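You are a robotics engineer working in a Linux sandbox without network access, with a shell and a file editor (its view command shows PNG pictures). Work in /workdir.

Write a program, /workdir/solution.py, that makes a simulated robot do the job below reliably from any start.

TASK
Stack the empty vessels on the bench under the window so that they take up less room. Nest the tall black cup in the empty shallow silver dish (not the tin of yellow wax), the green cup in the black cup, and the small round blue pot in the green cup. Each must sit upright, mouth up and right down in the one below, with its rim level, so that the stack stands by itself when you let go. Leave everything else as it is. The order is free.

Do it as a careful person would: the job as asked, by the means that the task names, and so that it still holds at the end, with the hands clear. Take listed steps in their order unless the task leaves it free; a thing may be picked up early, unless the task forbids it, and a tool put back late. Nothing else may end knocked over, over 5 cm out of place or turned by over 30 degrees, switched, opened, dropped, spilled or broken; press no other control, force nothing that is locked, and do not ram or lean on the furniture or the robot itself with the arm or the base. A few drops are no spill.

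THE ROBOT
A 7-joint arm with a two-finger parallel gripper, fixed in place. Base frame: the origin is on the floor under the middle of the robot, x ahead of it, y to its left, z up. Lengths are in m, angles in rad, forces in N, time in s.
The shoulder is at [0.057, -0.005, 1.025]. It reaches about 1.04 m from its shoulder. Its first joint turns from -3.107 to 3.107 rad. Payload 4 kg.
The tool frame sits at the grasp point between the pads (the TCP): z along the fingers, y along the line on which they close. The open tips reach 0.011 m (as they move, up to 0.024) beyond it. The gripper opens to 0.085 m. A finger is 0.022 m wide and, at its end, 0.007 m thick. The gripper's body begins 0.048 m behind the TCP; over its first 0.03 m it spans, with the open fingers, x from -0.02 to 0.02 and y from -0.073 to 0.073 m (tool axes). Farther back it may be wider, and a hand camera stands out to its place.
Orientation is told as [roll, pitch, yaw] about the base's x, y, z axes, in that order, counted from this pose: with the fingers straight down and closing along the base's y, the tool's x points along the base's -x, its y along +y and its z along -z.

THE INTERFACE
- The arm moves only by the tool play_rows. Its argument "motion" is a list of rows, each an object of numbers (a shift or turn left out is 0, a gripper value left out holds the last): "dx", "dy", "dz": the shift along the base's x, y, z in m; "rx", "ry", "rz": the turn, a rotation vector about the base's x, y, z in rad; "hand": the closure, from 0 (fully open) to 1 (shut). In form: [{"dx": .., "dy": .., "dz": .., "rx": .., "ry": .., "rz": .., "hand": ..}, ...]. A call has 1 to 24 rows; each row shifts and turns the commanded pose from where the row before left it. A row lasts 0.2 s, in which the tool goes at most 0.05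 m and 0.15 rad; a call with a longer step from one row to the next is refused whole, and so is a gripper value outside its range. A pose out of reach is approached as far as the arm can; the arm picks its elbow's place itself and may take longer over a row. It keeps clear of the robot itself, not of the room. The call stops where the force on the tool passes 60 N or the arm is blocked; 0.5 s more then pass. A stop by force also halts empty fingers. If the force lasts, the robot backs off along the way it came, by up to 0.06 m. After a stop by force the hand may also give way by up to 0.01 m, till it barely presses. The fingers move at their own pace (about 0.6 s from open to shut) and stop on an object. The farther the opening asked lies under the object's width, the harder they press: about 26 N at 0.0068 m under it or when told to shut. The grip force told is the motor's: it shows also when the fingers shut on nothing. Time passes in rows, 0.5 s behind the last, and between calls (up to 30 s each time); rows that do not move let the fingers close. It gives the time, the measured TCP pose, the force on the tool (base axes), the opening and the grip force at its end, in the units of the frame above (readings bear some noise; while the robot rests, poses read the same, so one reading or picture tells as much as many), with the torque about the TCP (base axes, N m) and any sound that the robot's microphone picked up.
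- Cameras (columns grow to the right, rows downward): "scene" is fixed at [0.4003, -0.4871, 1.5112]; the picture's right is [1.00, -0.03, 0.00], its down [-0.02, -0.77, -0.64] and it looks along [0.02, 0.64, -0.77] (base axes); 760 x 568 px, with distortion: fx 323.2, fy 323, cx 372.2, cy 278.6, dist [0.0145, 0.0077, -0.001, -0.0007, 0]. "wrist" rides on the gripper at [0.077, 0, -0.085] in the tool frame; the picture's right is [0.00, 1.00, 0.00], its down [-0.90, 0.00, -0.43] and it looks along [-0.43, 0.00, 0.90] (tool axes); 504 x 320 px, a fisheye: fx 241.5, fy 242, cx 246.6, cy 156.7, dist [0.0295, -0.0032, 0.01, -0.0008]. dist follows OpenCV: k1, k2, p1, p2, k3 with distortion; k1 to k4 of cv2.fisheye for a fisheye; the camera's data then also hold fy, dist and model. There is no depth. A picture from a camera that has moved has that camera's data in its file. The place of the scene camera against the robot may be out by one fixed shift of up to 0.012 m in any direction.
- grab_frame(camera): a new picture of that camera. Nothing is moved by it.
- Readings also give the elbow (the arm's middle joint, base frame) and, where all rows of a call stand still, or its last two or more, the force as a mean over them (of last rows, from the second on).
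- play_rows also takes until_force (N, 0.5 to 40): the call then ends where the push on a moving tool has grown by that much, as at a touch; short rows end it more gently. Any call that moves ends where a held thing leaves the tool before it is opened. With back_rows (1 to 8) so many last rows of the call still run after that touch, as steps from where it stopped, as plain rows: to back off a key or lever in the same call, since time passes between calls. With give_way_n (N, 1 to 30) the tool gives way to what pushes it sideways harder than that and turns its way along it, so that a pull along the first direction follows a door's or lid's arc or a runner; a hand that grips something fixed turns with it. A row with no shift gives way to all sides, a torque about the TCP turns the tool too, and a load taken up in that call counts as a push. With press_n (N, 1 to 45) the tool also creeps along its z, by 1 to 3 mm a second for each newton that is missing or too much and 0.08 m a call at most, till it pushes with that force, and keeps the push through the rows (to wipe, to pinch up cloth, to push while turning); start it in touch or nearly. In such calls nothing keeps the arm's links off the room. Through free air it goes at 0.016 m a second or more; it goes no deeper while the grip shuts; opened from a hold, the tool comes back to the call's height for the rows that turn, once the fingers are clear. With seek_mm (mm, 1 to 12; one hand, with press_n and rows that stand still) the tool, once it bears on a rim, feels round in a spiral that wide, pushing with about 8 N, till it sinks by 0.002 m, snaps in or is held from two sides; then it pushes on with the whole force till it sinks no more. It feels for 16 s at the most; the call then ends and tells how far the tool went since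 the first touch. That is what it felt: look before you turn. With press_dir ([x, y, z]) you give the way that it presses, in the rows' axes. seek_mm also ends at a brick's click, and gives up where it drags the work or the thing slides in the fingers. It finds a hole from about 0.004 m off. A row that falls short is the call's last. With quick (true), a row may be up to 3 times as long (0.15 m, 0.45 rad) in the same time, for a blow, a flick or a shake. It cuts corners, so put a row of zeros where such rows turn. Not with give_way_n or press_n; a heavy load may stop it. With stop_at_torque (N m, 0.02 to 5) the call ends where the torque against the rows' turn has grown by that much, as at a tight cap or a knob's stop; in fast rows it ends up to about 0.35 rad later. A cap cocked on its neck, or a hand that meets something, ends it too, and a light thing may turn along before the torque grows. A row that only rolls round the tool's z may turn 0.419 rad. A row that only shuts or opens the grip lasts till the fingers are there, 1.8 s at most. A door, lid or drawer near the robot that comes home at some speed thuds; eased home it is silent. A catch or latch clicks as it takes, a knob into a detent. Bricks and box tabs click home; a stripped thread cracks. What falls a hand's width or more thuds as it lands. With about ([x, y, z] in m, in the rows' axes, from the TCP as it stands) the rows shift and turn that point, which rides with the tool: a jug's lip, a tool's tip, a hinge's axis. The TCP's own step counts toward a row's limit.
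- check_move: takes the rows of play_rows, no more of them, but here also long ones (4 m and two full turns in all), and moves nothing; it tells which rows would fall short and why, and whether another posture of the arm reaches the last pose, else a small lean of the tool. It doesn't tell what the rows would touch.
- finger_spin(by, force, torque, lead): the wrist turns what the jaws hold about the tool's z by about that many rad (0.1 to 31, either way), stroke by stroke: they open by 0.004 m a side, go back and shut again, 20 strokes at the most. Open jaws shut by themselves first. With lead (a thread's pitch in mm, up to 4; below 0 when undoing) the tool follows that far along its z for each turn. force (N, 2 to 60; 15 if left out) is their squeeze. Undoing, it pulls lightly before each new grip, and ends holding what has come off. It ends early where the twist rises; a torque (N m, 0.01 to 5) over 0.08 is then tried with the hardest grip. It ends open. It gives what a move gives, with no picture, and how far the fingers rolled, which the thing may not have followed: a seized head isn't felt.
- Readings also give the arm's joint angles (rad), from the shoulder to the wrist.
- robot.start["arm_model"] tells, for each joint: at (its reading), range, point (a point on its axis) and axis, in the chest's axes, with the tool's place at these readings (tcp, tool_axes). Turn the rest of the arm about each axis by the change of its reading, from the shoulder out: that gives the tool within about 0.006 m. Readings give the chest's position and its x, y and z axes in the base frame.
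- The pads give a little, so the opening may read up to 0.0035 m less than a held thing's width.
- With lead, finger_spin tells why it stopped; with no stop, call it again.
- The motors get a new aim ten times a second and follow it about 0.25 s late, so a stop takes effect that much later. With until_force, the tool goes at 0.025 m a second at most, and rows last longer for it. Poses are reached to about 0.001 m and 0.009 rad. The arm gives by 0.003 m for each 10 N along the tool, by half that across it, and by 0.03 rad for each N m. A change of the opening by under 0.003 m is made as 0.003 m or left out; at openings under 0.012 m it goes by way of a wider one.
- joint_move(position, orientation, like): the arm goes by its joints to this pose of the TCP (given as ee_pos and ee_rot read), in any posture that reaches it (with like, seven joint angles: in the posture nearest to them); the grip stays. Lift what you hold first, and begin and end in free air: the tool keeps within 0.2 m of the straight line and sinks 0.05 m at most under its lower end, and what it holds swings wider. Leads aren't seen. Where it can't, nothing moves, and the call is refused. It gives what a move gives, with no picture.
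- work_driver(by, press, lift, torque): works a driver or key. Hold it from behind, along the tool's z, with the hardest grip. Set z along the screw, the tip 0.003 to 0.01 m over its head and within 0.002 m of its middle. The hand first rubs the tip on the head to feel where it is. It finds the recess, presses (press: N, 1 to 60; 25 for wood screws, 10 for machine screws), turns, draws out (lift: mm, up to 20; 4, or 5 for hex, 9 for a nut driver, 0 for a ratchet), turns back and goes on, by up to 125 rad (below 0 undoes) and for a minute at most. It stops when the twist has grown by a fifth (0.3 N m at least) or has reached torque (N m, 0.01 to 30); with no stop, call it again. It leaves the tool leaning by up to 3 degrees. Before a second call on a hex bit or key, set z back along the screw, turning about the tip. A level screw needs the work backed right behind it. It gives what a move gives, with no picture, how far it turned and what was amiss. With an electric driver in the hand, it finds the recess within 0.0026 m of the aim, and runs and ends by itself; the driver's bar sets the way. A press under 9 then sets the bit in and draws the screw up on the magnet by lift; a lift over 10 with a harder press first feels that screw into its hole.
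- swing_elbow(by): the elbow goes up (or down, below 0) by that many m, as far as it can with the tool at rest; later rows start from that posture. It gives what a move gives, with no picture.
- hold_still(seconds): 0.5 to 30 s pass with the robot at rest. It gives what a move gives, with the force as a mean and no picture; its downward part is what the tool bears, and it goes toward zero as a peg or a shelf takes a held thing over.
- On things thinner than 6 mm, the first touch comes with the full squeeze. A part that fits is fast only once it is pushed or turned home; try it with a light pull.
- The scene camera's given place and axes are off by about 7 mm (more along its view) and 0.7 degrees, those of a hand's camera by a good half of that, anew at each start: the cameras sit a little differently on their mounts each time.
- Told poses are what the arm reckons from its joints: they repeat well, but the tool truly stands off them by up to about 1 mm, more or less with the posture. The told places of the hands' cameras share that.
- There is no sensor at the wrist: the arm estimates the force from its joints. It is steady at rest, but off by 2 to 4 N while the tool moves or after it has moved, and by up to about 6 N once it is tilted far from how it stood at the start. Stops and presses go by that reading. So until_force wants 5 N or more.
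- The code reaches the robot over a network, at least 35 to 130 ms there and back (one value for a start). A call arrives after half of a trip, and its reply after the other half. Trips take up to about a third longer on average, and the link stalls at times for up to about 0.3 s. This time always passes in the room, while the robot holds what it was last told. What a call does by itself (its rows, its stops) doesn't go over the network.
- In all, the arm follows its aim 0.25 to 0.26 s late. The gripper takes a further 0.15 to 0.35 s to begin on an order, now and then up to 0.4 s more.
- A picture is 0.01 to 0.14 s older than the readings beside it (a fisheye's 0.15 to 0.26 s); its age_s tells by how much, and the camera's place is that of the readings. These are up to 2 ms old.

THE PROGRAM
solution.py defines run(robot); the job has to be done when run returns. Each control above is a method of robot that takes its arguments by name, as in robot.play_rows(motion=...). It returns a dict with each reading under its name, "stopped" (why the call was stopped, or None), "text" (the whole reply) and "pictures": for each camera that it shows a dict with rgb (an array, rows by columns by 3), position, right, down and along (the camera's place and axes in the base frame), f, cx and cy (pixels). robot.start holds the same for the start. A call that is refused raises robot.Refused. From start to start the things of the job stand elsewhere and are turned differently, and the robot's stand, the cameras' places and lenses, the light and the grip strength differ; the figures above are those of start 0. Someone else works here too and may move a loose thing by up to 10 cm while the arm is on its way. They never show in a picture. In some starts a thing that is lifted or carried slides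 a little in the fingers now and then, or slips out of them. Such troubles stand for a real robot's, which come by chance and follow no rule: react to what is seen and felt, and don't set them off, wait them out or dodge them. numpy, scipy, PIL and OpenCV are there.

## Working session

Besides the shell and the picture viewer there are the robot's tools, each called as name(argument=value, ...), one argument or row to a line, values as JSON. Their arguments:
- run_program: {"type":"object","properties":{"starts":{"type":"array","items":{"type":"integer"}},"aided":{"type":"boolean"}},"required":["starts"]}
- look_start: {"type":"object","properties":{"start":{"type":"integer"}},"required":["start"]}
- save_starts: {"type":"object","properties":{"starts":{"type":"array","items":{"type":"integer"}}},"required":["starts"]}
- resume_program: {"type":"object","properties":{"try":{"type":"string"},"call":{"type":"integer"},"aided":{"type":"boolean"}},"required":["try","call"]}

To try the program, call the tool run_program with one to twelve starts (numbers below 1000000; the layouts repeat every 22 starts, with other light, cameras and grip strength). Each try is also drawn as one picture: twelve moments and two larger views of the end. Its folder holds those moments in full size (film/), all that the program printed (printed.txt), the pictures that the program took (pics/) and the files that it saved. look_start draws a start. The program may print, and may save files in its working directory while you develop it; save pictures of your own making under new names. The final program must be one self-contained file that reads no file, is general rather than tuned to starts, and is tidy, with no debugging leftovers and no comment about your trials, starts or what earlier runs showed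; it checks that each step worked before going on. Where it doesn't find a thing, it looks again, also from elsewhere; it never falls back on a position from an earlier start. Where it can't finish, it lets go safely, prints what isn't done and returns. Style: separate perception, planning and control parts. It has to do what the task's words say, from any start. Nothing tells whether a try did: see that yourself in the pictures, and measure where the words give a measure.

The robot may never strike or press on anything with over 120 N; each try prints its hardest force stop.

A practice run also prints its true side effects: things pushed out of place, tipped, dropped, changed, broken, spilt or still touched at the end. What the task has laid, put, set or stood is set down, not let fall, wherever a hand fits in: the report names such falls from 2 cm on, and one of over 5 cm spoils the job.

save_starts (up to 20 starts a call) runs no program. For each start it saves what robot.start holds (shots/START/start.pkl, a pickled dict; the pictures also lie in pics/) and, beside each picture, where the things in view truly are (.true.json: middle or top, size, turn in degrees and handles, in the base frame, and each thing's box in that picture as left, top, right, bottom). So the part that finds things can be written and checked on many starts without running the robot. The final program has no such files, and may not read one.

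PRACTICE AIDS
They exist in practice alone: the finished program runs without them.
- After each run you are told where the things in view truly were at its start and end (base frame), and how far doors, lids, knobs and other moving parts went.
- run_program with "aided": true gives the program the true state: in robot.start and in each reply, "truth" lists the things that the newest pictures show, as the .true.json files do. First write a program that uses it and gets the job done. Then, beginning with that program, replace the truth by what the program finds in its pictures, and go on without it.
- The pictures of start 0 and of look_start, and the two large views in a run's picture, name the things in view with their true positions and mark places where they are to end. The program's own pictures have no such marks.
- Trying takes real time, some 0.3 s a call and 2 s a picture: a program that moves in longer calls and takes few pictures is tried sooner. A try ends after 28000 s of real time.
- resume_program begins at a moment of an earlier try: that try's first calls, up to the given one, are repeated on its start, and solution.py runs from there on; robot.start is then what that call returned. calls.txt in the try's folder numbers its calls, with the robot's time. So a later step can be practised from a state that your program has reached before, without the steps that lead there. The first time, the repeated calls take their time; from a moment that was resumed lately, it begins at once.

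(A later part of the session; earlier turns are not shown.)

```bash
cd /workdir && sed -n 1,420p dev/main.py
```

```text
"""Nest the black cup in the silver dish, the green cup in the black cup and the blue pot in the green cup.

Each vessel is found by its round rim and its colour, pinched by the wall, carried low, lowered into the one
below until the arm feels it arrive, let go, and then looked at again to see that it sits there. A vessel that
was moved or has slipped is looked for anew, and a cup that has fallen on its side is stood up again.
Lengths are in m and angles in rad, in the robot's base frame unless tool axes are named.
"""
import contextlib
import itertools
import math
from collections import namedtuple
from dataclasses import dataclass, replace

import cv2
import numpy as np
from scipy import ndimage
from scipy.optimize import minimize
from scipy.signal import fftconvolve
from scipy.spatial.transform import Rotation

UP = np.array([0.0, 0.0, 1.0])
SHOULDER = np.array([0.057, -0.005, 1.025])
BENCH_Z = 0.9
FINGER_TIP = 0.024      # how far the nearly shut fingers reach beyond the TCP


@dataclass(frozen=True)
class Vessel:
    label: str
    colour: str
    coloured: float         # the share of its mouth that shows this colour even in sunlight, or with the pot in it
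    height: float
    radius: float           # outside, at the rim
    wall: float
    taper: float = 0.0      # the radius lost for each m below the rim
    bite: float = 0.0       # how far below the rim the finger tips take the wall
    seat: float = 0.0       # the height of its foot over the bench when it is right down in the stack
    play: float = 0.0       # how much higher than that the fingers may have to let it go
    aside: float = 0.0      # how far off the middle it goes in, to leave room for the outer finger
    release: float = 0.015  # the opening that lets it go
    lugs: bool = False      # two screw lugs face each other inside the rim
    twist: float = 0.0      # the turn that frees it where it hangs up in the one below, neither being quite round

    @property
    def foot_radius(self):
        return self.radius - self.taper * self.height

    @property
    def standing(self):
        """The height of its rim while it stands on the bench."""
        return BENCH_Z + self.height

    @property
    def nested(self):
        """The height of its rim in the stack."""
        return self.standing + self.seat

    @property
    def lying(self):
        """The height of its middle while it lies on its side."""
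        return BENCH_Z + (self.radius + self.foot_radius) / 2


DISH = Vessel("silver dish", "silver", coloured=0.85, height=0.036, radius=0.0542, wall=0.001)
BLACK = Vessel("black cup", "black", coloured=0.55, height=0.110, radius=0.055, wall=0.003, taper=0.085,
               bite=0.020, seat=0.004, play=0.010)
GREEN = Vessel("green cup", "green", coloured=0.3, height=0.090, radius=0.052, wall=0.003, taper=0.1,
               bite=0.015, seat=0.024, play=0.022, twist=0.165)
BLUE = Vessel("blue pot", "blue", coloured=0.45, height=0.045, radius=0.033, wall=0.003,
              bite=0.012, seat=0.0285, play=0.022, aside=0.005, release=0.010, lugs=True)
VESSELS = (DISH, BLACK, GREEN, BLUE)    # from the bottom of the stack to its top


def heading(angle):
    return np.stack([np.cos(angle), np.sin(angle), np.zeros_like(angle)], -1)


def bearing(point):
    """The direction of a point as seen from the shoulder."""
    return math.atan2(point[1] - SHOULDER[1], point[0] - SHOULDER[0])


def apart(a, b):
    """The level distance between points."""
    return np.linalg.norm(np.asarray(a)[..., :2] - np.asarray(b)[..., :2], axis=-1)


def at_height(points, z):
    points = np.asarray(points)[..., :2]
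    return np.concatenate([points, np.full(points.shape[:-1] + (1,), z)], -1)


def ramp(value, zero, one):
    return np.clip((value - zero) / (one - zero), 0.0, 1.0)


# ------------------------------------------------------------------------------------------ perception

CELL = 0.002                                    # of the level maps on which rims are searched
AREA = ((-0.15, -0.75), (0.95, 0.85))           # the corners of what the arm can reach
SPOKES = heading(np.linspace(0, 2 * math.pi, 120, endpoint=False))
PROFILE_STEP = 0.00025
PROFILE = np.arange(-48, 49) * PROFILE_STEP     # offsets across a rim
COLUMN = SHOULDER - np.linspace(0.025, 0.265, 25)[:, None, None] * UP + 0.02 * SPOKES[::15]    # the robot's own

Lying = namedtuple("Lying", "score middle direction")           # the direction is from the foot to the mouth
Leaning = namedtuple("Leaning", "score rim direction tilt")


class View:
    """A picture with its camera: tells the colour at points of the room, and which of them it shows."""

    def __init__(self, picture, hand=None, height_error=0.0):
        self.rgb = cv2.GaussianBlur(np.asarray(picture["rgb"], np.float32), (0, 0), 0.7)
        self.origin = np.array(picture["position"], float) - height_error * UP
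        u, _, v = np.linalg.svd(np.array([picture[k] for k in ("right", "down", "along")], float))
        self.axes = u @ v
        self.focal = np.array([picture["f"], picture.get("fy", picture["f"])])
        self.middle = np.array([picture["cx"], picture["cy"]])
        self.dist = np.array(picture.get("dist", [0.0] * 5), float)
        self.fisheye = picture.get("model") == "fisheye"
        self.hand = hand        # (TCP, tool axes, opening) if the fingers are in the picture
        self.held = None        # (vessel, rim centre) if they hold one
        self.cast = np.ones(3)  # the tint that it gives to white

    def locate(self, points):
        pixels, shown = self._project(points)
        rows, columns = self.rgb.shape[:2]
        shown &= (pixels > 1).all(-1) & (pixels < [columns - 2, rows - 2]).all(-1)
        if self.hand:
            shown &= ~self._behind_fingers(points - self.origin)
        if self.held:
            shown &= ~self._behind_held(points - self.origin)
        return pixels, shown

    def sample(self, points):
        pixels, shown = self.locate(points)
        return cv2.remap(self.rgb, pixels.astype(np.float32), None, cv2.INTER_LINEAR), shown

    def read(self, image, points):
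        """Like sample, for a great many points and from a map of the picture; also gives their pixels."""
        pixels, shown = self.locate(points)
        columns, rows = np.moveaxis(np.rint(pixels * shown[..., None]).astype(int), -1, 0)
        return image[rows, columns] * shown, shown, pixels

    def colour_cast(self):
        """The tint that the robot's white column has in this picture."""
        image, shown = self.sample(COLUMN)
        white = image[shown & (image.max(-1) < 245) & (image.min(-1) > 60)]
        return np.median(white / white.mean(1, keepdims=True), 0) if len(white) > 10 else np.ones(3)

    def _project(self, points):
        x, y, z = np.moveaxis((points - self.origin) @ self.axes.T, -1, 0)
        across = np.hypot(x, y) + 1e-9
        angle, k = np.arctan2(across, z), self.dist
        if self.fisheye:
            gain = angle * np.polyval([k[3], k[2], k[1], k[0], 1], angle ** 2) / across
            u, v = x * gain, y * gain
        else:
            a, b = x / np.maximum(z, 1e-3), y / np.maximum(z, 1e-3)
            square = a * a + b * b
            gain = np.polyval([k[4], k[1], k[0], 1], square)
            u = a * gain + 2 * k[2] * a * b + k[3] * (square + 2 * a * a)
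            v = b * gain + 2 * k[3] * a * b + k[2] * (square + 2 * b * b)
        return np.stack([u, v], -1) * self.focal + self.middle, angle < 1.08

    def _behind_fingers(self, rays):
        """Tests the rays against the outline of the fingers and their links, on the plane of their sides."""
        tcp, axes, opening = self.hand
        eye, rays = (self.origin - tcp) @ axes, rays @ axes
        length = (0.011 - eye[0]) / np.minimum(rays[..., 0], -1e-6)
        y = np.abs(eye[1] + length * rays[..., 1]) - opening / 2
        z = eye[2] + length * rays[..., 2]
        fingers = (z < 0.029) & (y > -0.006) & (y < 0.020)
        links = (z < -0.014) & (y < 0.027 - 0.6 * z)
        return fingers | links

    def _behind_held(self, rays):
        vessel, rim = self.held
        hidden = np.zeros(rays.shape[:-1], bool)
        for depth in np.linspace(0, vessel.height, 6):
            crossing = self.origin + rays * (rim[2] - depth - self.origin[2]) / rays[..., 2:]
            hidden |= apart(crossing, rim) < vessel.radius - vessel.taper * depth + 0.003
        return hidden


def likeness(image, cast, colour, pale=0.0):
    """How well each pixel has the named colour, from 0 to 1; with pale up to 1, also where sunlight bleaches it."""
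    image = np.minimum(image / cast, 255 / cast.max())
    r, g, b = np.moveaxis(image, -1, 0)
    level = image.max(-1) + 20
    if colour == "red":
        return ramp((r - g) / level, 0.1, 0.18) * ramp((g - b) / np.maximum(r - g, 1), 0.6, 0.35)
    green = ramp((g - np.maximum(r, b) - 4) / level + 0.06 * pale, 0.02, 0.1)
    if colour == "green":
        return green
    blue = ramp((b - g) / level + 0.05 * pale, 0.08, 0.18) * ramp((b - r) / level + 0.05 * pale, 0.2, 0.35)
    if colour == "blue":
        return blue
    plain, warmth = (1 - green) * (1 - blue), (r - b) / level
    if colour == "black":
        dark = np.maximum(ramp(level, 130, 85) * ramp(warmth, 0.4, 0.25), ramp(level, 80, 60))
        return plain * np.maximum(dark, pale * ramp(level, 250, 200) * ramp(warmth, 0.26, 0.12))
    return plain * ramp(level, 75, 105) * ramp(warmth, 0.14, 0.06)


def level_grid(low, high, cell=CELL):
    return np.stack(np.meshgrid(np.arange(low[0], high[0], cell), np.arange(low[1], high[1], cell)), -1)


def rim_map(view, vessel, grid, z, least_shown=0.8, by_colour=True):
    """Scores each cell, up to 1, as the centre of the vessel's rim at the height z.

    The score is the share of the rim along which edges run with it, lowered where the mouth has another
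    colour and where less than least_shown of the rim is in view.
    """
    image, shown = view.sample(at_height(grid, z))
    shown = ndimage.binary_erosion(shown).astype(np.float32)
    gx, gy = (cv2.Sobel(image, cv2.CV_32F, *order, scale=1 / 8) for order in ((1, 0), (0, 1)))
    xx, yy, xy = (cv2.GaussianBlur(g.mean(-1) * shown, (0, 0), 0.7) for g in (gx * gx, gy * gy, gx * gy))
    weight = shown / (xx + yy + 4.0)

    size = int(vessel.radius / CELL) + 4
    x, y = np.meshgrid(*[np.arange(-size, size + 1) * CELL] * 2)
    radius, angle = np.hypot(x, y), np.arctan2(y, x)
    ring = np.exp(-0.5 * ((radius - vessel.radius + vessel.wall / 2) / 0.0015) ** 2)
    ring /= ring.sum()
    score = (fftconvolve((xx - yy) * weight, ring * np.cos(2 * angle), "same")
             + fftconvolve(2 * xy * weight, ring * np.sin(2 * angle), "same"))
    score /= np.maximum(fftconvolve(shown, ring, "same"), least_shown)
    if by_colour:
        mouth = (radius < 0.9 * vessel.radius).astype(np.float32)
        coloured = fftconvolve(likeness(image, view.cast, vessel.colour) * shown, mouth, "same")
        score *= ramp(coloured / np.maximum(fftconvolve(shown, mouth, "same"), 10) / vessel.coloured, 0.35, 1.0)
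    return score


def peak(scores, grid, z):
    cell = np.unravel_index(np.argmax(scores), scores.shape)
    return float(scores[cell]), at_height(grid[cell], z)


def spot_rim(view, vessel, near, within, **options):
    """The best (score, centre) for a rim at the height of a point and within a distance of it."""
    margin = within + vessel.radius + 0.012
    grid = level_grid(near[:2] - margin, near[:2] + margin)
    scores = rim_map(view, vessel, grid, near[2], **options)
    return peak(np.where(apart(grid, near) <= within, scores, -1.0), grid, near[2])


def best_rims(views, hints, grid, worth, least):
    """The best rim over a least score for each vessel; hints, by vessel and height, weigh in."""
    best = {}
    for view, ((vessel, z), hint) in itertools.product(views, hints.items()):
        scores = rim_map(view, vessel, grid, z) * worth
        rating, rim = peak(np.where(scores > least, scores + 0.4 * hint, 0), grid, z)
        if rating > best.get(vessel, (0,))[0]:
            best[vessel] = rating, rim
    return {vessel: rim for vessel, (_, rim) in best.items()}


def fit_rim(view, vessel, centre, unknowns=3):
    """The centre of the level rim that best fits the edges in the picture; the unknowns are x, y and the height."""
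    centre = np.array(centre, float)
    spokes, half_wall = np.arange(len(SPOKES)), round(vessel.wall / 2 / PROFILE_STEP)
    trials = np.array(list(itertools.product(range(-4, 5), repeat=unknowns)))
    for step in (0.0012, 0.0008, 0.0004, 0.0002):
        points = centre + (vessel.radius - vessel.wall / 2) * SPOKES
        image, shown = view.sample(points[:, None] + PROFILE[:, None] * SPOKES[:, None])
        edges = np.linalg.norm(np.gradient(image, axis=1), axis=-1) * shown
        if vessel is GREEN:     # once nested, its rim lies right beside the black one
            edges *= 0.1 + 0.9 * np.roll(likeness(image, view.cast, vessel.colour), 5, 1)
        edges = np.sqrt(edges / (edges.max(1, keepdims=True) + 0.5))
        edges = ndimage.gaussian_filter1d(edges, max(step / PROFILE_STEP / 2, 1), axis=1)

        # The rim's inner edge is the clearer one on the camera's side, its outer edge on the far side.
        rays = points - view.origin
        facing = ((SPOKES - vessel.taper * UP) * rays).sum(1, keepdims=True) < 0
        inner, outer = np.roll(edges, half_wall, 1), np.roll(edges, -half_wall, 1)
        match = np.where(facing, inner + 0.6 * outer, outer + 0.6 * inner)

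        # How each unknown moves the centre, and with it the rim along each spoke; height is along the line of sight.
        moves = np.array([(1, 0, 0), (0, 1, 0), 2 * (centre - view.origin) / (centre - view.origin)[2]])[:unknowns]
        effects = moves @ SPOKES.T - np.outer(moves[:, 2], (rays * SPOKES).sum(1) / rays[:, 2])
        index = np.clip((step * trials @ effects - PROFILE[0]) / PROFILE_STEP, 0, len(PROFILE) - 1.01)
        whole, part = index.astype(int), index % 1
        scores = (match[spokes, whole] * (1 - part) + match[spokes, whole + 1] * part).sum(1)
        centre += step * trials[np.argmax(scores)] @ moves
    return centre


def lug_direction(view, vessel, centre):
    """The direction of the line through the two white lugs inside a rim."""
    radii = vessel.radius - np.linspace(0.0045, 0.0085, 9)
    image, shown = view.sample(centre + radii[:, None] * SPOKES[:, None])
    white = image.min(-1).mean(1)
    spots = (white - ndimage.grey_opening(white, 9, mode="wrap")) * shown.all(1)
    x, y, _ = SPOKES[np.argmax(spots.reshape(2, -1).sum(0))]
    return math.atan2(y, x)


def outline_on_side(vessel, middle, direction, eye):
    """Points round both ends of a vessel that lies on its side, cast from the eye onto the level of its middle."""
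    along, across = heading(direction), heading(direction + math.pi / 2)
    axis, normal = along + vessel.taper * UP, UP - vessel.taper * along
    circle = SPOKES[::5, :1] * across + SPOKES[::5, 1:2] * normal
    rays = middle - eye + np.vstack([vessel.height / 2 * axis + vessel.radius * circle,
                                     -vessel.height / 2 * axis + vessel.foot_radius * circle])
    return (eye + rays * (middle[2] - eye[2]) / rays[:, 2:])[:, :2]


def fit_outline(view, vessel, cells):
    """Fits the outline of the lying vessel to a patch of cells; the score is the share that both have in common."""
    patch = cv2.convexHull(cells.astype(np.float32))

    def misfit(place):
        points = outline_on_side(vessel, at_height(place, vessel.lying), 10 * place[2], view.origin)
        outline = cv2.convexHull(points.astype(np.float32))
        shared = cv2.intersectConvexConvex(1000 * patch, 1000 * outline)[0] / 1e6
        return 1 - shared / (cv2.contourArea(patch) + cv2.contourArea(outline) - shared)

    simplex = np.vstack([np.zeros(3), np.diag([0.005, 0.005, 0.02])])
    guesses = [np.append(cells.mean(0), direction / 10) for direction in np.arange(8) * math.pi / 4]
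    fit = min((minimize(misfit, guess, method="Nelder-Mead", options={"initial_simplex": guess + simplex})
               for guess in guesses), key=lambda result: result.fun)
    return Lying(1 - fit.fun, at_height(fit.x, vessel.lying), 10 * fit.x[2])


def spot_lying(views, vessel, near, within, masked=None):
    """The patch of the vessel's colour near a point that best has its outline as it lies on its side."""
    grid, fits = level_grid(near - within, near + within), [Lying(0.0, None, None)]
    for view, pale in itertools.product(views, (0.0, 0.5, 1.0)):
        view.held = masked
        image, shown = view.sample(at_height(grid, vessel.lying))
        coloured = (likeness(image, view.cast, vessel.colour, pale) > 0.4) & shown
        labels, _ = ndimage.label(ndimage.binary_opening(coloured, iterations=3))
        sizes = np.bincount(labels.ravel()) * CELL ** 2 / (2 * vessel.radius * vessel.height)
        fits += [fit_outline(view, vessel, grid[labels == i]) for i in np.flatnonzero((sizes > 0.7) & (sizes < 2.5))]
    return max(fits, key=lambda fit: fit.score)


def tilted_rim_scores(views, vessel, guesses, blur):
    """Scores guesses at a rim, each its centre and its tilt as a level rotation vector, much as rim_map does."""
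    turns = Rotation.from_rotvec(at_height(guesses[:, 3:], 0.0)).as_matrix()
    spokes = (vessel.radius - vessel.wall / 2) * SPOKES[::5] @ turns.transpose(0, 2, 1)
    along = rim_shown = coloured = mouth_shown = 0
    for view in views:
        slopes = cv2.Sobel(view.rgb, cv2.CV_32F, 1, 0) + 1j * cv2.Sobel(view.rgb, cv2.CV_32F, 0, 1)
        edges = ndimage.gaussian_filter((slopes ** 2).mean(-1) / ((np.abs(slopes) ** 2).mean(-1) + 256), blur)
        found, shown, pixels = view.read(edges, guesses[:, None, :3] + spokes)
        tangents = (np.roll(pixels, 1, 1) - np.roll(pixels, -1, 1)) @ [1, 1j]
        along -= (found * np.exp(-2j * np.angle(tangents))).real.mean(1)
        rim_shown += shown.mean(1)
        colour = likeness(view.rgb, view.cast, vessel.colour, pale=0.5)
        found, shown, _ = view.read(colour, guesses[:, None, :3] + 0.6 * spokes[:, ::3])
        coloured += found.sum(1)
        mouth_shown += shown.sum(1)
    return along / np.maximum(rim_shown, 0.7 * len(views)) * ramp(coloured / (mouth_shown + 1), 0.3, 0.8)


def spot_leaning(views, vessel, stack):
    """The rim, in several pictures at once, of the vessel as it may lean in, on or against the top of the stack.

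    Ever fewer of a great many guesses, none of them alike, are bettered by ever finer steps.
    """
    random, step = np.random.default_rng(0), np.array([0.001, 0.001, 0.001, 0.025, 0.025])
    way, out, z, tilt = random.uniform([0, -0.02, vessel.standing - 0.02, 0],
                                       [2 * math.pi, 0.16, stack[2] + vessel.height + 0.01, 1.0], (150000, 4)).T
    guesses = np.column_stack([(stack + out[:, None] * heading(way))[:, :2], z,
                               tilt[:, None] * heading(way + math.pi / 2)[:, :2]])
    for blur, count in ((4.0, 3000), (3.0, 1000), (2.2, 300), (1.6, 100), (1.2, 30), (1.0, 10), (0.9, 1)):
        scores = tilted_rim_scores(views, vessel, guesses, blur)
        ranked = guesses[np.argsort(-scores)]
        _, unlike = np.unique(np.floor(ranked / (12 * step)), axis=0, return_index=True)
        guesses = np.resize(ranked[np.sort(unlike)[:count]], (30000, 5))
        guesses += blur * step * random.normal(size=guesses.shape)
    *rim, x, y = ranked[0]
    return Leaning(scores.max(), np.array(rim), math.atan2(-x, y), math.hypot(x, y))


class MixerMap:
    """Where the mixer's red base plate lies. Its column, paddle, head and handle all stand over it."""

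    CELL, PLATE_Z, INSET = 0.01, BENCH_Z + 0.02, 0.045

    def __init__(self):
        self.grid = level_grid(*AREA, self.CELL)
        self.red, self.seen = np.zeros((2,) + self.grid.shape[:2])
        self.outside = np.ones(self.grid.shape[:2])

    def add(self, view):
        image, shown = view.sample(at_height(self.grid, self.PLATE_Z))
        self.red += likeness(image, view.cast, "red") * shown
        self.seen += shown
        red = ndimage.binary_opening(self.red > 0.3 * self.seen, np.ones((4, 4)))
        labels, count = ndimage.label(red)
        plate = np.zeros(red.shape, np.uint8)
        for label in range(1, count + 1):
            cells = np.argwhere(labels == label)[:, ::-1]
            if len(cells) * self.CELL ** 2 > 0.008:
                cv2.fillConvexPoly(plate, cv2.convexHull(cells.astype(np.int32)), 1)
        if plate.any():
            self.outside = self.CELL * (ndimage.distance_transform_edt(1 - plate)
                                        - ndimage.distance_transform_edt(plate))

    def distance(self, points):
        """The level distance of points from the mixer's tall parts."""
        cells = (points[:, :2] - AREA[0]) / self.CELL
        return ndimage.map_coordinates(self.outside, cells.T[::-1], order=1, mode="nearest") + self.INSET


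# -------------------------------------------------------------------------------------------- planning

FINGERS_DOWN = np.diag([-1.0, 1.0, -1.0])
RING, RING_Z = 0.31, 1.22       # the arc round the shoulder, clear of the bench's things, for looking round
BEARINGS = (-0.9, 1.5)          # that arc's ends
CLUTTER_Z = BENCH_Z + 0.02      # the top of the flat things that lie about
WRIST_REACH = 0.72              # from the shoulder to the last of the hand's spheres
WRIST_ANGLES = np.linspace(-2.8, -0.5, 24)      # of the last joint; they keep the camera away from the mixer
SLANT = 0.7                     # how far the fingers may slant along a wall that they pinch
```

```bash
cd /workdir && sed -n 420,800p dev/main.py
```

```text
SLANT = 0.7                     # how far the fingers may slant along a wall that they pinch
SAFE_SIDE = -1.2                # a vessel that slips falls towards the fingers: this way, from straight out,
                                # lies the free bench rather than its edge or the stack
HAND_SPHERES = np.array([       # x, y, z in tool axes, and radius: fingers, links, body, cameras, wrist
    (0, 0.022, 0.008, 0.015), (0, -0.022, 0.008, 0.015), (0, 0.04, -0.04, 0.03), (0, -0.04, -0.04, 0.03),
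    (0, 0, -0.09, 0.05), (0.077, 0, -0.095, 0.03), (0.06, 0, -0.2, 0.05), (0, 0, -0.305, 0.05)])


@dataclass(frozen=True)
class Pose:
    """The tool pointing down, turned by yaw, leaning about its x as a tapered wall does, and pitched about its y."""
    position: np.ndarray
    yaw: float
    lean: float = 0.0
    pitch: float = 0.0

    @property
    def angles(self):
        return self.yaw, self.lean, self.pitch

    @property
    def axes(self):
        return Rotation.from_euler("xyz", [-self.lean, self.pitch, self.yaw]).as_matrix() @ FINGERS_DOWN

    def at_height(self, z):
        return replace(self, position=at_height(self.position, z))

    def shifted(self, shift):
        return replace(self, position=self.position + shift)

    def to_tool(self, point):
        return (point - self.position) @ self.axes

    def bringing(self, hold):
        """Shifted so that a point, given in tool axes, takes the place of the TCP."""
        return self.shifted(-self.axes @ hold)

    def turned(self, angle, about):
        """Turned about the upright line through a point."""
        lever = Rotation.from_rotvec(angle * UP).apply(self.position - about)
        return replace(self, position=about + lever, yaw=self.yaw + angle)


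@dataclass(frozen=True)
class Grip:
    """The tool's yaw, and which of the two walls on the fingers' line they take: +1 or -1 along the tool's y."""
    yaw: float
    wall: int

    @property
    def side(self):
        """The direction from the vessel's middle to the fingers."""
        return self.wall * heading(self.yaw + math.pi / 2)


def yaw_for(point, wrist_angle):
    return bearing(point) + wrist_angle + math.pi


def yaw_along(point, direction):
    """The yaw that lays the tool's x along a line."""
    return yaw_for(point, (direction - bearing(point) + 3.0) % math.pi - 3.0)


def ring_pose(direction, z=RING_Z, wrist_angle=-math.pi / 2):
    position = at_height(SHOULDER, z) + RING * heading(direction)
    return Pose(position, yaw_for(position, wrist_angle))


def pinch_pose(vessel, rim, grip):
    """The pose with one finger on either side of the wall of a vessel whose rim's centre is given."""
    pose = Pose(rim, grip.yaw, grip.wall * vessel.taper)
    radius = vessel.radius - vessel.wall - vessel.taper * vessel.bite
    return pose.shifted(radius * grip.side - vessel.bite * UP - FINGER_TIP * pose.axes[:, 2])


def look_pose(vessel, rim, grip):
    """A pose over the pinch from which the hand's camera shows the whole rim."""
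    return pinch_pose(vessel, rim, grip).at_height(max(rim[2] + 0.11, BENCH_Z + 0.18))


def crowding(pose, mixer, others):
    """Grows as the hand and forearm come too near to the mixer, to the other vessels or to full stretch."""
    centres = pose.position + HAND_SPHERES[:, :3] @ pose.axes.T
    stretch = max(np.linalg.norm(centres[-1] - SHOULDER) - WRIST_REACH, 0)
    forearm = centres[-1] - np.outer([0.08, 0.16], heading(bearing(centres[-1])))
    centres, radii = np.vstack([centres, forearm]), np.append(HAND_SPHERES[:, 3], [0.05, 0.05])
    lacking = [0.05 + radii - mixer.distance(centres)]
    for vessel, rim in others.items():
        gap = np.hypot(np.maximum(apart(centres, rim) - vessel.radius, 0), np.maximum(centres[:, 2] - rim[2], 0))
        lacking.append(0.02 + radii - gap)
    return float(np.sum((np.maximum(lacking, 0) / 0.01) ** 2) + (stretch / 0.003) ** 2)


def best_grip(vessel, rim, wall, mixer, others, lugs=None, failed=()):
    """The (cost, grip) with most room for the hand, on the safe side, off the lugs and unlike those that failed."""
    others = {v: r for v, r in others.items() if apart(r, rim) > 0.04}
    options = []
    for wrist_angle in WRIST_ANGLES:
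        grip = Grip(yaw_for(rim, wrist_angle), wall)
        cost = (crowding(pinch_pose(vessel, rim, grip), mixer, others)
                + crowding(look_pose(vessel, rim + 0.01 * UP, grip), mixer, {})
                + 2 - 2 * grip.side @ heading(bearing(rim) + SAFE_SIDE)
                + 2 * sum(grip.side @ other.side > 0.92 for other in failed))
        if lugs is not None and abs(grip.side @ heading(lugs)) > math.cos(0.85):
            cost += 100
        options.append((cost, grip))
    return min(options, key=lambda option: option[0])


def swing(start, goal, tuck):
    """Poses along a swing round the shoulder, drawn in by tuck on the way."""
    ends = [(apart(p.position, SHOULDER), bearing(p.position), p.position[2], *p.angles) for p in (start, goal)]
    poses = []
    for share in np.linspace(0, 1, 30):
        reach, direction, z, *angles = np.array(ends).T @ [1 - share, share]
        reach = max(reach - tuck * math.sin(math.pi * share) ** 0.6, min(reach, RING - 0.02))
        poses.append(Pose(at_height(SHOULDER, z) + reach * heading(direction), *angles))
    return poses


def clear_height(pose, others, load):
    """The lowest height of the TCP at which the hand and its load pass over what is below or near them."""
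    parts = [(sphere[:3], sphere[3], sphere[3]) for sphere in HAND_SPHERES]
    if load:
        vessel, hold = load
        parts.append((hold, vessel.radius, vessel.height))
    heights = []
    for place, radius, hang in parts:
        offset = pose.axes @ place
        tops = [rim[2] for v, rim in others.items() if apart(pose.position + offset, rim) < radius + v.radius + 0.04]
        heights.append(max([CLUTTER_Z, *tops]) + 0.02 + hang - offset[2])
    return max(heights)


def route(start, goal, mixer, others, load=None):
    """The shortest way round the mixer, no higher than it has to be, so that nothing can fall far.

    The load is the held vessel with the centre of its rim in tool axes.
    """
    def lengths(poses):
        positions = np.array([p.position for p in poses])
        return np.append(0, np.cumsum(apart(positions[1:], positions[:-1])))

    def cost(poses):
        return np.mean([crowding(p, mixer, {}) for p in poses]) + 5 * lengths(poses)[-1]

    way = min((swing(start, goal, tuck) for tuck in np.arange(0, 0.2, 0.015)), key=cost)
    lowest = min(start.position[2], goal.position[2])
    needs = np.array([max(clear_height(p, others, load), lowest) for p in way])
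    needs[[0, -1]] = np.maximum(needs[[0, -1]], [start.position[2], goal.position[2]])
    along = lengths(way)
    heights = (needs - 2.5 * np.abs(along[:, None] - along)).max(1)
    return [p.at_height(z) for p, z in zip(way, heights)] + [goal]


def within_reach(pose):
    """The pose, drawn in towards the shoulder as far as the arm needs."""
    wrist = pose.position + pose.axes @ HAND_SPHERES[-1, :3]
    excess = apart(wrist, SHOULDER) - math.sqrt(WRIST_REACH ** 2 - (wrist[2] - SHOULDER[2]) ** 2)
    return pose.shifted(-max(excess, 0) * heading(bearing(wrist)))


def overhead_pose(point):
    """A pose from which the hand's camera looks down on a point, past the fingers."""
    yaw = yaw_for(point, -math.pi / 2)
    return within_reach(Pose(point + 0.15 * UP + 0.06 * heading(yaw), yaw))


def over_foot(vessel, lying):
    """The pose in which the parted finger tips straddle a lying vessel beside its foot, and its lowest edge."""
    along = heading(lying.direction)
    pivot = at_height(lying.middle - (vessel.height / 2 - vessel.taper * vessel.foot_radius) * along, BENCH_Z)
    position = pivot + 0.006 * along + (2 * vessel.foot_radius + 0.014) * UP
    return Pose(position, yaw_along(pivot, lying.direction)), pivot


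def tipping_arc(pose, pivot, along):
    """Poses that roll a lying vessel, on which the finger tips bear, over the lowest edge of its foot."""
    corner = 0.011 * along - 0.021 * UP     # where they touch it, from the TCP
    lever, axis = pose.position + corner - pivot, np.cross(along, UP)
    return [replace(pose, position=pivot + Rotation.from_rotvec(angle * axis).apply(lever) - corner)
            for angle in np.linspace(0.1, 1.0, 10)]


def side_pinch(vessel, leaning, mixer, others):
    """The (cost, pose) with most room to pinch a leaning vessel where its wall is upright, pitched only as needed."""
    options = []
    for yaw, wall in itertools.product([yaw_along(leaning.rim, leaning.direction), *yaw_for(leaning.rim, WRIST_ANGLES)],
                                       (1, -1)):
        forward, sideways, _ = leaning.tilt * heading(leaning.direction - yaw)
        if abs(sideways) < 0.08:
            plain = pinch_pose(vessel, leaning.rim - 0.004 * UP, Grip(yaw, wall))
            pose = Pose(leaning.rim, yaw, plain.lean, forward - np.clip(forward, -SLANT, SLANT))
            pose = pose.bringing(plain.to_tool(leaning.rim))
            options.append((crowding(pose, mixer, others), pose))
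    return min(options, key=lambda option: option[0])


def righting_pose(leaning, pinch, rim, mixer, others):
    """The pose with most room that holds a vessel so pinched upright, with its rim at a place."""
    pitch = pinch.pitch - leaning.tilt * math.cos(leaning.direction - pinch.yaw)
    poses = {angle: Pose(rim, yaw_for(rim, angle), pinch.lean, pitch).bringing(pinch.to_tool(leaning.rim))
             for angle in WRIST_ANGLES}
    return poses[min(poses, key=lambda angle: crowding(poses[angle], mixer, others) + abs(angle + math.pi / 2))]


# --------------------------------------------------------------------------------------------- control

OPENING = 0.03          # wide enough to straddle a wall, narrow enough to enter the pot
STRADDLE = 0.05         # the opening at which the finger tips keep a lying cup from rolling aside
CLEAR, SURE, LEANING, FAINT, LIKELY = 0.75, 0.66, 0.6, 0.5, 0.33    # rim scores
LYING = 0.88                                                        # outline score
CROWDED = 40            # the crowding at which the hand does not go to a fallen vessel
WITHIN = 0.03           # rims that are seen closer together than this are one over the other
ROUNDS = 20
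ROW = ("dx", "dy", "dz", "rx", "ry", "rz")


class Setback(Exception):
    """A step went wrong in a way that trying it again may mend."""


class Stuck(Exception):
    """The job can't go on."""


class Arm:
    """Moves the tool through poses and keeps the newest reading."""

    def __init__(self, robot):
        self.robot, self.reading = robot, robot.start

    @property
    def position(self):
        return np.array(self.reading["ee_pos"], float)

    @property
    def axes(self):
        return Rotation.from_euler("xyz", self.reading["ee_rot"]).as_matrix() @ FINGERS_DOWN

    @property
    def opening(self):
        return self.reading["finger_gap"]

    @property
    def wrist_angle(self):
        return self.reading["joint angles"][6]

    @property
    def pose(self):
        """The present pose, with the yaw counted on as the last joint has turned."""
        roll, pitch, yaw = self.reading["ee_rot"]
        expected = yaw_for(self.position, self.wrist_angle)
        return Pose(self.position, expected + math.remainder(yaw - expected, 2 * math.pi), -roll, pitch)

    @property
    def pinching(self):
        return 0.0012 < self.opening < 0.013

    def follow(self, poses, step=0.035, opening=None, slack=0.08, **guards):
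        """Goes through the poses at an even pace, to within the slack; gives why it was stopped, or None."""
        knots = np.array([[*p.position, *p.angles] for p in [self.pose, *poses]])
        changes = np.diff(knots, axis=0)
        effort = np.maximum(np.linalg.norm(changes[:, :3], axis=1) / step,
                            np.linalg.norm(changes[:, 3:], axis=1) / 0.125)
        progress = np.append(0, np.cumsum(effort + 1e-9))
        marks = np.linspace(0, progress[-1], math.ceil(progress[-1]) + 1)[1:]
        aims = np.array([np.interp(marks, progress, column) for column in knots.T]).T
        position, axes = self.position, self.axes
        for first in range(0, len(aims), 24):
            rows = []
            for aim in aims[first:first + 24]:
                pose = Pose(aim[:3], *aim[3:])
                turn = Rotation.from_matrix(pose.axes @ axes.T).as_rotvec()
                turn *= min(1.0, 0.149 / (np.linalg.norm(turn) + 1e-9))
                row = dict(zip(ROW, map(float, [*(pose.position - position), *turn])))
                rows.append(row if opening is None else {**row, "hand": 1 - opening / 0.085})
                position, axes = pose.position, Rotation.from_rotvec(turn).as_matrix() @ axes
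            self.reading = self.robot.play_rows(motion=rows, **guards)
            if self.reading["stopped"]:
                break
            if np.linalg.norm(self.position - position) > slack:
                raise Setback("the arm fell short")
        return self.reading["stopped"]

    def move(self, poses, **options):
        """Goes through free air."""
        stopped = self.follow(poses, **options)
        if stopped:
            raise Setback(stopped)

    def feel(self, pose):
        """Goes slowly towards a pose; tells whether something was touched on the way."""
        return self.follow([pose], step=0.008, slack=0.008, until_force=6) is not None

    def go_by_joints(self, pose):
        """Goes to a pose on the ring, into the posture with least twist in the upper arm, if the arm can."""
        direction = bearing(pose.position)
        with contextlib.suppress(self.robot.Refused):
            self.reading = self.robot.joint_move(
                position=pose.position.tolist(), orientation=[0.0, 0.0, math.remainder(pose.yaw, 2 * math.pi)],
                like=[direction, 0.0, 0.0, 1.3, 0.0, 1.84, pose.yaw - direction - math.pi])

    def untwist(self):
        """Takes the twist out of the upper arm, so that no joint runs into its limit."""
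        if abs(self.reading["joint angles"][2]) > 0.4:
            self.go_by_joints(self.pose)

    def bear(self, force):
        """Presses along the fingers on what they touch."""
        self.reading = self.robot.play_rows(motion=[{}] * 4, press_n=force)

    def grip(self, opening):
        self.reading = self.robot.play_rows(motion=[{"hand": 1 - opening / 0.085}])
        if abs(self.opening - opening) > (0.013 if opening == 0 else 0.004):
            self.wait(0.6)

    def wait(self, seconds):
        self.reading = self.robot.hold_still(seconds=seconds)

    def picture(self, camera):
        return self.robot.grab_frame(camera=camera)["pictures"][camera]


class Job:
    """Looks, picks, places and checks, and keeps what is known of the bench."""

    def __init__(self, robot):
        self.arm = Arm(robot)
        self.mixer = MixerMap()
        self.stack = [DISH]         # what is nested so far, from the bottom
        self.rims = {}              # vessel: the centre of its rim, as last seen
        self.measured = {}          # vessel: the close picture that gave its rim, while that still holds
        self.height_errors = []     # how much too high the hand's camera has seen standing rims
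        self.cast = None            # that camera's tint, from its first picture
        self.tried = []             # the grips tried since one last held
        self.homes = {}             # vessel: where its rim was when it was first picked
        self.astray = 0             # the tries left at righting a vessel that has slipped out near the stack
        self.held = None            # the vessel in the fingers
        self.hold = None            # the centre of its rim, in tool axes
        self.put_back = None        # the pose that sets it down again
        self.wall = None            # which wall was pinched

    # Looking

    @property
    def height_error(self):
        return float(np.median(self.height_errors)) if self.height_errors else 0.0

    @property
    def held_rim(self):
        return self.arm.position + self.arm.axes @ self.hold

    def view(self):
        """A new picture from the hand's camera."""
        arm = self.arm
        view = View(arm.picture("wrist"), (arm.position, arm.axes, arm.opening), self.height_error)
        if self.cast is None:
            self.cast = view.colour_cast()
        view.cast = self.cast
        return view

    def heights(self, vessel):
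        """The heights at which the vessel's rim may be: where it was last seen or left, or on the bench."""
        last = self.rims[vessel][2] if vessel in self.rims else vessel.standing
        return [last, vessel.standing] if last > vessel.standing + 0.008 else [last]

    def survey(self, wanted, misses=()):
        """Finds vessels roughly: where the fixed camera suggests, or else along the whole bench.

        Misses are places where a close look has shown nothing; they count for less.
        """
        grid = level_grid(*AREA)
        worth = (apart(grid, SHOULDER) > 0.22) & (apart(grid, SHOULDER) < 0.74)
        for place in misses:
            worth = worth * np.where(apart(grid, place) < 0.04, 0.7, 1.0)
        scene = View(self.arm.picture("scene"))
        hints, directions = {}, []
        for vessel in wanted:
            for z in self.heights(vessel):
```

```bash
cd /workdir && sed -n 800,1170p dev/main.py
```

```text
            for z in self.heights(vessel):
                scores = rim_map(scene, vessel, grid, z) * worth
                hints[vessel, z] = ndimage.maximum_filter(scores, round(0.07 / CELL))
                directions.append(bearing(peak(scores, grid, z)[1]))
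        for first, last in (np.clip([min(directions), max(directions) + 0.1], *BEARINGS), BEARINGS):
            views = self.sweep(first, last)
            clear = best_rims(views, hints, grid, worth, CLEAR)
            self.rims.update(clear)
            missing = [vessel for vessel in wanted if vessel not in clear]
            if not missing:
                return
        faint = best_rims(views, hints, grid, worth, FAINT)
        for vessel in missing:
            if vessel in self.rims and self.stand_up(vessel, views):
                continue
            if vessel not in faint:
                raise Stuck(f"can't find the {vessel.label}")
            self.rims[vessel] = faint[vessel]

    def sweep(self, first, last):
        """Takes pictures along the ring between two bearings, and maps the mixer from them."""
        arm, views = self.arm, []
        try:
            self.travel(ring_pose(first, arm.position[2], arm.wrist_angle))
        except Setback as setback:
            if "robot's body" not in str(setback):
                raise
            arm.go_by_joints(ring_pose(first, RING_Z, arm.wrist_angle))
        for direction in np.linspace(first, last, math.ceil((last - first) / 0.36) + 1):
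            self.travel(ring_pose(direction))
            views.append(self.view())
            self.mixer.add(views[-1])
        arm.untwist()
        return views

    def glance(self, vessel, least=SURE):
        """Looks for the vessel round where it was; keeps what was seen and tells whether it could be measured."""
        view, expected = self.view(), self.rims[vessel]
        sightings = [spot_rim(view, vessel, at_height(expected, z), 0.13) for z in self.heights(vessel)]
        score, rough = sightings[0]
        if score < SURE or apart(rough, expected) > 0.025:
            score, rough = max(sightings, key=lambda sighting: sighting[0])
        if score < LIKELY:
            return False
        self.rims[vessel] = rough
        rim = fit_rim(view, vessel, rough, unknowns=2 if vessel is DISH else 3)
        if max(score, spot_rim(view, vessel, rim, 0.004)[0]) < least:
            return False
        if rough[2] == vessel.standing and rim[2] - vessel.standing < (0.012 if self.height_errors else 0.02):
            if vessel in (BLACK, GREEN):    # their rims tell their distance best
                self.height_errors.append(self.height_error + rim[2] - vessel.standing)
            rim[2] = vessel.standing
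        self.rims[vessel], self.measured[vessel] = rim, view
        return True

    def inspect(self, vessel):
        """Measures the vessel from above; follows it if it was moved, and searches anew if it is gone."""
        misses = []
        while True:
            for _ in range(4):
                expected = self.rims[vessel]
                self.travel(within_reach(look_pose(vessel, expected, self.choose_grip(vessel))))
                measured = self.glance(vessel)
                if np.linalg.norm(self.rims[vessel] - expected) < 0.02:
                    break
            if not measured:
                self.travel(overhead_pose(self.rims[vessel]))
            if measured or self.glance(vessel):
                return
            if len(misses) == 3:
                raise Stuck(f"can't make out the {vessel.label}")
            misses.append(self.rims[vessel])
            self.survey([vessel], misses)

    def check_hold(self):
        """Measures how the held vessel hangs; gives the picture, in which it then masks what lies behind."""
        vessel, view = self.held, self.view()
        if not self.arm.pinching:
            raise Setback(f"the {vessel.label} slipped out")
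        score, rim = spot_rim(view, vessel, self.held_rim, 0.014, least_shown=0.4, by_colour=False)
        if score < FAINT:
            raise Setback(f"the {vessel.label} hangs askew")
        rim = fit_rim(view, vessel, rim)
        self.hold = (rim - self.arm.position) @ self.arm.axes
        view.held = (vessel, rim)
        return view

    def sits_in(self, vessel, target):
        """Whether the vessel, whose level rim was just measured, stands right down in the target."""
        view, rim = self.measured[vessel], self.rims[vessel]
        if apart(rim, self.rims[target]) > WITHIN or not -0.012 < rim[2] - vessel.nested < vessel.play:
            return False
        if target is not DISH:
            return True
        view.held = (vessel, rim)   # the dish's floor is too thin to tell by height: its rim must show round the foot
        return spot_rim(view, DISH, at_height(rim, DISH.standing), 0.01, least_shown=0.25, by_colour=False)[0] >= LIKELY

    def sunk(self, vessel, rim):
        """Whether a rim is so deep in the stack that the fingers can't take its wall."""
        stack = self.rims[self.stack[-1]]
        return apart(rim, stack) < WITHIN and rim[2] < self.stack[-1].nested + vessel.bite

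    # Moving

    def others(self, vessel):
        return {v: rim for v, rim in self.rims.items() if v is not vessel}

    def place_in_stack(self, vessel):
        """Where the vessel's rim belongs."""
        return at_height(self.rims[self.stack[-1]], vessel.nested)

    def choose_grip(self, vessel, lugs=None):
        """The best grip where the vessel stands, on a wall that also suits the stack if it has yet to go there."""
        def option(wall):
            cost, grip = best_grip(vessel, self.rims[vessel], wall, self.mixer, self.others(vessel), lugs, self.tried)
            if vessel not in self.stack:
                cost += self.grip_over_stack(vessel, wall)[0]
            return cost, grip
        return min(option(1), option(-1), key=lambda entry: entry[0])[1]

    def grip_over_stack(self, vessel, wall):
        return best_grip(vessel, self.place_in_stack(vessel), wall, self.mixer, self.others(vessel))

    def travel(self, goal):
        load = (self.held, self.hold) if self.held else None
        way = route(self.arm.pose, goal, self.mixer, self.others(self.held), load)
        self.arm.move(way, step=0.028 if load else 0.04, opening=None if load else OPENING)

    def take(self, vessel, rim, pinch, put_back):
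        """Feels its way into the pinch and shuts the fingers on the wall."""
        arm = self.arm
        if arm.feel(pinch) and arm.position[2] > pinch.position[2] + 0.003:
            raise Setback(f"the fingers met the rim of the {vessel.label}")
        arm.grip(0.0)
        if not arm.pinching:
            raise Setback(f"the fingers missed the {vessel.label}")
        self.held, self.hold, self.put_back = vessel, (rim - arm.position) @ arm.axes, put_back

    def pick(self, vessel):
        """Pinches the vessel's wall and lifts it a little."""
        arm, rim = self.arm, self.rims[vessel]
        grip = self.choose_grip(vessel, lug_direction(self.measured[vessel], vessel, rim) if vessel.lugs else None)
        self.tried.append(grip)
        pinch = pinch_pose(vessel, rim, grip)
        arm.move([look_pose(vessel, rim, grip), pinch.shifted(-0.05 * pinch.axes[:, 2])])
        if not self.glance(vessel, FAINT) or apart(self.rims[vessel], rim) > 0.02:
            raise Setback(f"the {vessel.label} is not where it was")
        pinch = pinch_pose(vessel, self.rims[vessel], grip)
        arm.move([pinch.shifted(-(vessel.bite + 0.012) * pinch.axes[:, 2])])
        self.take(vessel, self.rims[vessel], pinch, put_back=pinch)
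        self.wall = grip.wall
        self.homes.setdefault(vessel, rim)
        arm.move([pinch.shifted(0.02 * UP)], step=0.012)
        self.check_hold()
        if FINGER_TIP - self.hold[2] < 0.005:
            raise Setback(f"the {vessel.label} slid to the finger tips")
        self.tried.clear()

    def holding_pose(self, rim, grip):
        """The pose that brings the held vessel's rim there, upright."""
        return Pose(rim, grip.yaw, grip.wall * self.held.taper).bringing(self.hold)

    def line_up(self, target):
        """Brings the held vessel just over the target's mouth; gives the pose that seats it."""
        vessel, expected = self.held, at_height(self.rims[target], target.nested)
        _, grip = self.grip_over_stack(vessel, self.wall)
        self.travel(self.holding_pose(expected + (vessel.height + 0.022) * UP, grip))
        view = self.check_hold()
        score, rim = spot_rim(view, target, expected, 0.012, least_shown=0.3, by_colour=False)
        if score < FAINT:
            self.measured.clear()
            raise Setback(f"the {target.label} is not where it was")
        rim = fit_rim(view, target, rim, unknowns=2)
        self.rims[target] = (rim + expected) / 2 if apart(rim, expected) < 0.005 else rim
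        return self.holding_pose(self.place_in_stack(vessel) - vessel.aside * grip.side, grip)

    def place(self, target):
        """Lowers the held vessel into the target until it bears, and lets go."""
        arm, vessel = self.arm, self.held
        for _ in range(3):
            seated = self.line_up(target)
            above = seated.at_height(arm.position[2])
            arm.move([above])
            touched = arm.feel(seated.shifted(-0.015 * UP))
            if not arm.pinching:
                raise Setback(f"the {vessel.label} slipped out")
            if touched and arm.position[2] - seated.position[2] < vessel.play:
                break
            arm.move([above], step=0.015)
        else:
            self.measured.clear()
            raise Setback(f"the {vessel.label} does not go into the {target.label}")
        if vessel.twist:
            self.settle(vessel, arm.pose.shifted(0.004 * UP), self.rims[target])
        self.let_go(vessel, self.place_in_stack(vessel))

    def settle(self, vessel, pose, rim):
        """Twists the vessel down until the fingers, at a pose just over the rim below, no longer find its wall."""
        arm = self.arm
        for _ in range(7):
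            arm.grip(vessel.release)
            arm.move([pose])
            arm.grip(0.0)
            if not arm.pinching:
                return
            arm.move([p.shifted(0.003 * UP) for p in (pose, pose.turned(vessel.twist, rim))], step=0.003)
        raise Setback(f"the {vessel.label} does not go right down")

    def work_down(self, vessel):
        """Settles a vessel that seems to stand proud in the stack."""
        arm, seated = self.arm, at_height(self.rims[vessel], vessel.nested)
        pose = pinch_pose(vessel, seated + (vessel.bite + 0.004) * UP, self.choose_grip(vessel))
        arm.move([pose.shifted(0.03 * UP)])
        if arm.feel(pose):
            raise Setback(f"the fingers met the rim of the {vessel.label}")
        self.settle(vessel, pose, seated)
        self.let_go(vessel, seated)

    def let_go(self, vessel, rim):
        """Opens the fingers a little and draws them out upwards; the vessel's rim is then expected there."""
        arm = self.arm
        arm.grip(vessel.release)
        self.held, self.rims[vessel] = None, rim
        arm.move([arm.pose.at_height(max(arm.position[2] + 0.03, rim[2] + 0.09))], step=0.02)

    def stand_up(self, vessel, views):
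        """Rights the vessel if it lies on its side near where it was; tells whether it was found so and could be.

        The fingers bear on it and roll it over its foot, or, where there is no room for that, take it by its mouth.
        """
        arm = self.arm
        dish = (DISH, self.rims[DISH]) if vessel is BLACK else None     # it is as grey as that cup in sunlight
        lying = spot_lying(views, vessel, self.rims[vessel], 0.3, dish)
        if lying.score < LYING or not 0.25 < apart(lying.middle, SHOULDER) < 0.72:
            return False
        self.travel(overhead_pose(lying.middle))
        view = self.view()
        upright, _ = spot_rim(view, vessel, at_height(lying.middle, vessel.standing), 0.04)
        lying = spot_lying([view], vessel, lying.middle, 0.15, dish)
        if upright >= CLEAR or lying.score < LYING:
            return False
        along = heading(lying.direction)
        pose, pivot = over_foot(vessel, lying)
        if max(crowding(p, self.mixer, self.others(vessel)) for p in tipping_arc(pose, pivot, along)) > CROWDED:
            rim = lying.middle + vessel.height / 2 * (along + vessel.taper * UP)
            return self.take_home(vessel, Leaning(lying.score, rim, lying.direction, math.pi / 2 - vessel.taper))
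        self.rims[vessel] = at_height(pivot - vessel.foot_radius * along, vessel.standing)
        arm.move([pose.at_height(arm.position[2]), pose.shifted(0.02 * UP)], opening=STRADDLE)
        if arm.feel(pose.shifted(-0.012 * UP)):
            arm.bear(10)
            arm.move(tipping_arc(arm.pose, pivot, along), step=0.003, press_n=10)
            arm.move([arm.pose.shifted(-0.05 * along)], step=0.006)
        arm.move([arm.pose.at_height(BENCH_Z + 0.2)], step=0.02)
        return True

    def right(self, vessel):
        """Takes the vessel back to where it stood if it leans in or against the stack, or stands on top of it."""
        arm, stack = self.arm, self.rims[self.stack[-1]]
        _, grip = self.grip_over_stack(vessel, self.wall)
        above = within_reach(look_pose(vessel, stack + vessel.height * UP, grip))
        arm.move([within_reach(arm.pose.at_height(above.position[2]))])
        self.travel(above)
        views = [self.view(), *self.sweep(bearing(stack) - 0.25, bearing(stack))]
        leaning = spot_leaning(views, vessel, stack)
        on_top = leaning.rim[2] > vessel.nested + vessel.play + 0.008
        if leaning.score >= LEANING and (on_top or leaning.tilt > 0.25) and not self.sunk(vessel, leaning.rim):
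            self.take_home(vessel, leaning)
            self.measured.clear()

    def take_home(self, vessel, leaning):
        """Stands a leaning or lying vessel where it first stood; tells whether there was room for the hand."""
        others = self.others(vessel)
        cost, pinch = side_pinch(vessel, leaning, self.mixer, others)
        if cost > CROWDED or vessel not in self.homes:
            return False
        self.rims[vessel] = leaning.rim + vessel.radius * math.sin(leaning.tilt) * UP
        self.travel(pinch.shifted(-0.055 * pinch.axes[:, 2]))
        self.take(vessel, leaning.rim, pinch, righting_pose(leaning, pinch, self.homes[vessel], self.mixer, others))
        self.arm.move([pinch.shifted(0.03 * UP)], step=0.01)
        self.set_down()
        return True

    def set_down(self):
        arm, vessel = self.arm, self.held
        if apart(arm.position, self.put_back.position) > 0.01:
            self.travel(self.put_back.shifted(0.02 * UP))
        arm.feel(self.put_back.shifted(-0.008 * UP))
        self.let_go(vessel, self.resting_place(vessel))

    def recover(self):
        """Ends with an empty hand above the bench; a vessel that is still held is set down where it stood."""
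        arm, vessel = self.arm, self.held
        if vessel is None:
            arm.grip(OPENING)
            arm.move([arm.pose.at_height(max(arm.position[2], BENCH_Z + 0.18))], step=0.02)
        elif arm.pinching:
            self.set_down()
        else:
            self.astray = 3 if apart(self.held_rim, self.place_in_stack(vessel)) < 0.13 else 0
            self.let_go(vessel, self.resting_place(vessel))
            arm.wait(1.0)

    def resting_place(self, vessel):
        """Where the rim comes to rest if the vessel leaves the fingers here: in the stack or on the bench."""
        rim, nested = self.held_rim, self.place_in_stack(vessel)
        return nested if apart(rim, nested) < WITHIN else at_height(rim, vessel.standing)

    # The job

    def check_stack(self):
        """Measures the top of the stack, which may have been moved as a whole or knocked apart."""
        *lower, top = self.stack
        self.inspect(top)
        before = dict(self.rims)
        self.rims.update({v: at_height(self.rims[top], self.rims[v][2]) for v in lower})
        if lower and not self.sits_in(top, lower[-1]):
            self.stack, self.rims, self.measured = lower, before, {}

    def advance(self):
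        """Takes the next step: counts the next vessel as nested if it is seen to be, and else puts it in."""
        target, vessel = self.stack[-1], VESSELS[len(self.stack)]
        if self.astray:
            self.astray -= 1
            self.right(vessel)
            self.astray = 0
        if target not in self.measured:
            return self.check_stack()
        self.inspect(vessel)
        rim = self.rims[vessel]
        if self.sits_in(vessel, target):
            if vessel.twist and rim[2] > vessel.nested + 0.004:
                self.work_down(vessel)
            self.stack.append(vessel)
        elif self.sunk(vessel, rim):
            raise Stuck(f"the {vessel.label} sits askew where the fingers can't take it again")
        else:
            self.pick(vessel)
            self.place(target)

    def do(self):
        for _ in range(ROUNDS):
            try:
                if len(self.rims) < len(VESSELS):
                    self.survey(VESSELS)
                self.advance()
            except Setback as setback:
                print(f"Trying again: {setback}.")
                self.recover()
            if len(self.stack) == len(VESSELS):
                return
        raise Stuck("too many setbacks")

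    def withdraw(self):
        self.recover()
        self.travel(ring_pose(bearing(self.arm.position), self.arm.position[2], self.arm.wrist_angle))


def run(robot):
    job = Job(robot)
    try:
        job.do()
    except (Stuck, Setback, robot.Refused) as trouble:
        print(f"Stopping: {trouble}.")
    try:
        job.withdraw()
    except (Setback, robot.Refused) as trouble:
        print(f"The hand could not withdraw: {trouble}.")
    for target, vessel in zip(VESSELS, VESSELS[1:]):
        print(f"{'Done' if vessel in job.stack else 'Not done'}: the {vessel.label} in the {target.label}.")
```

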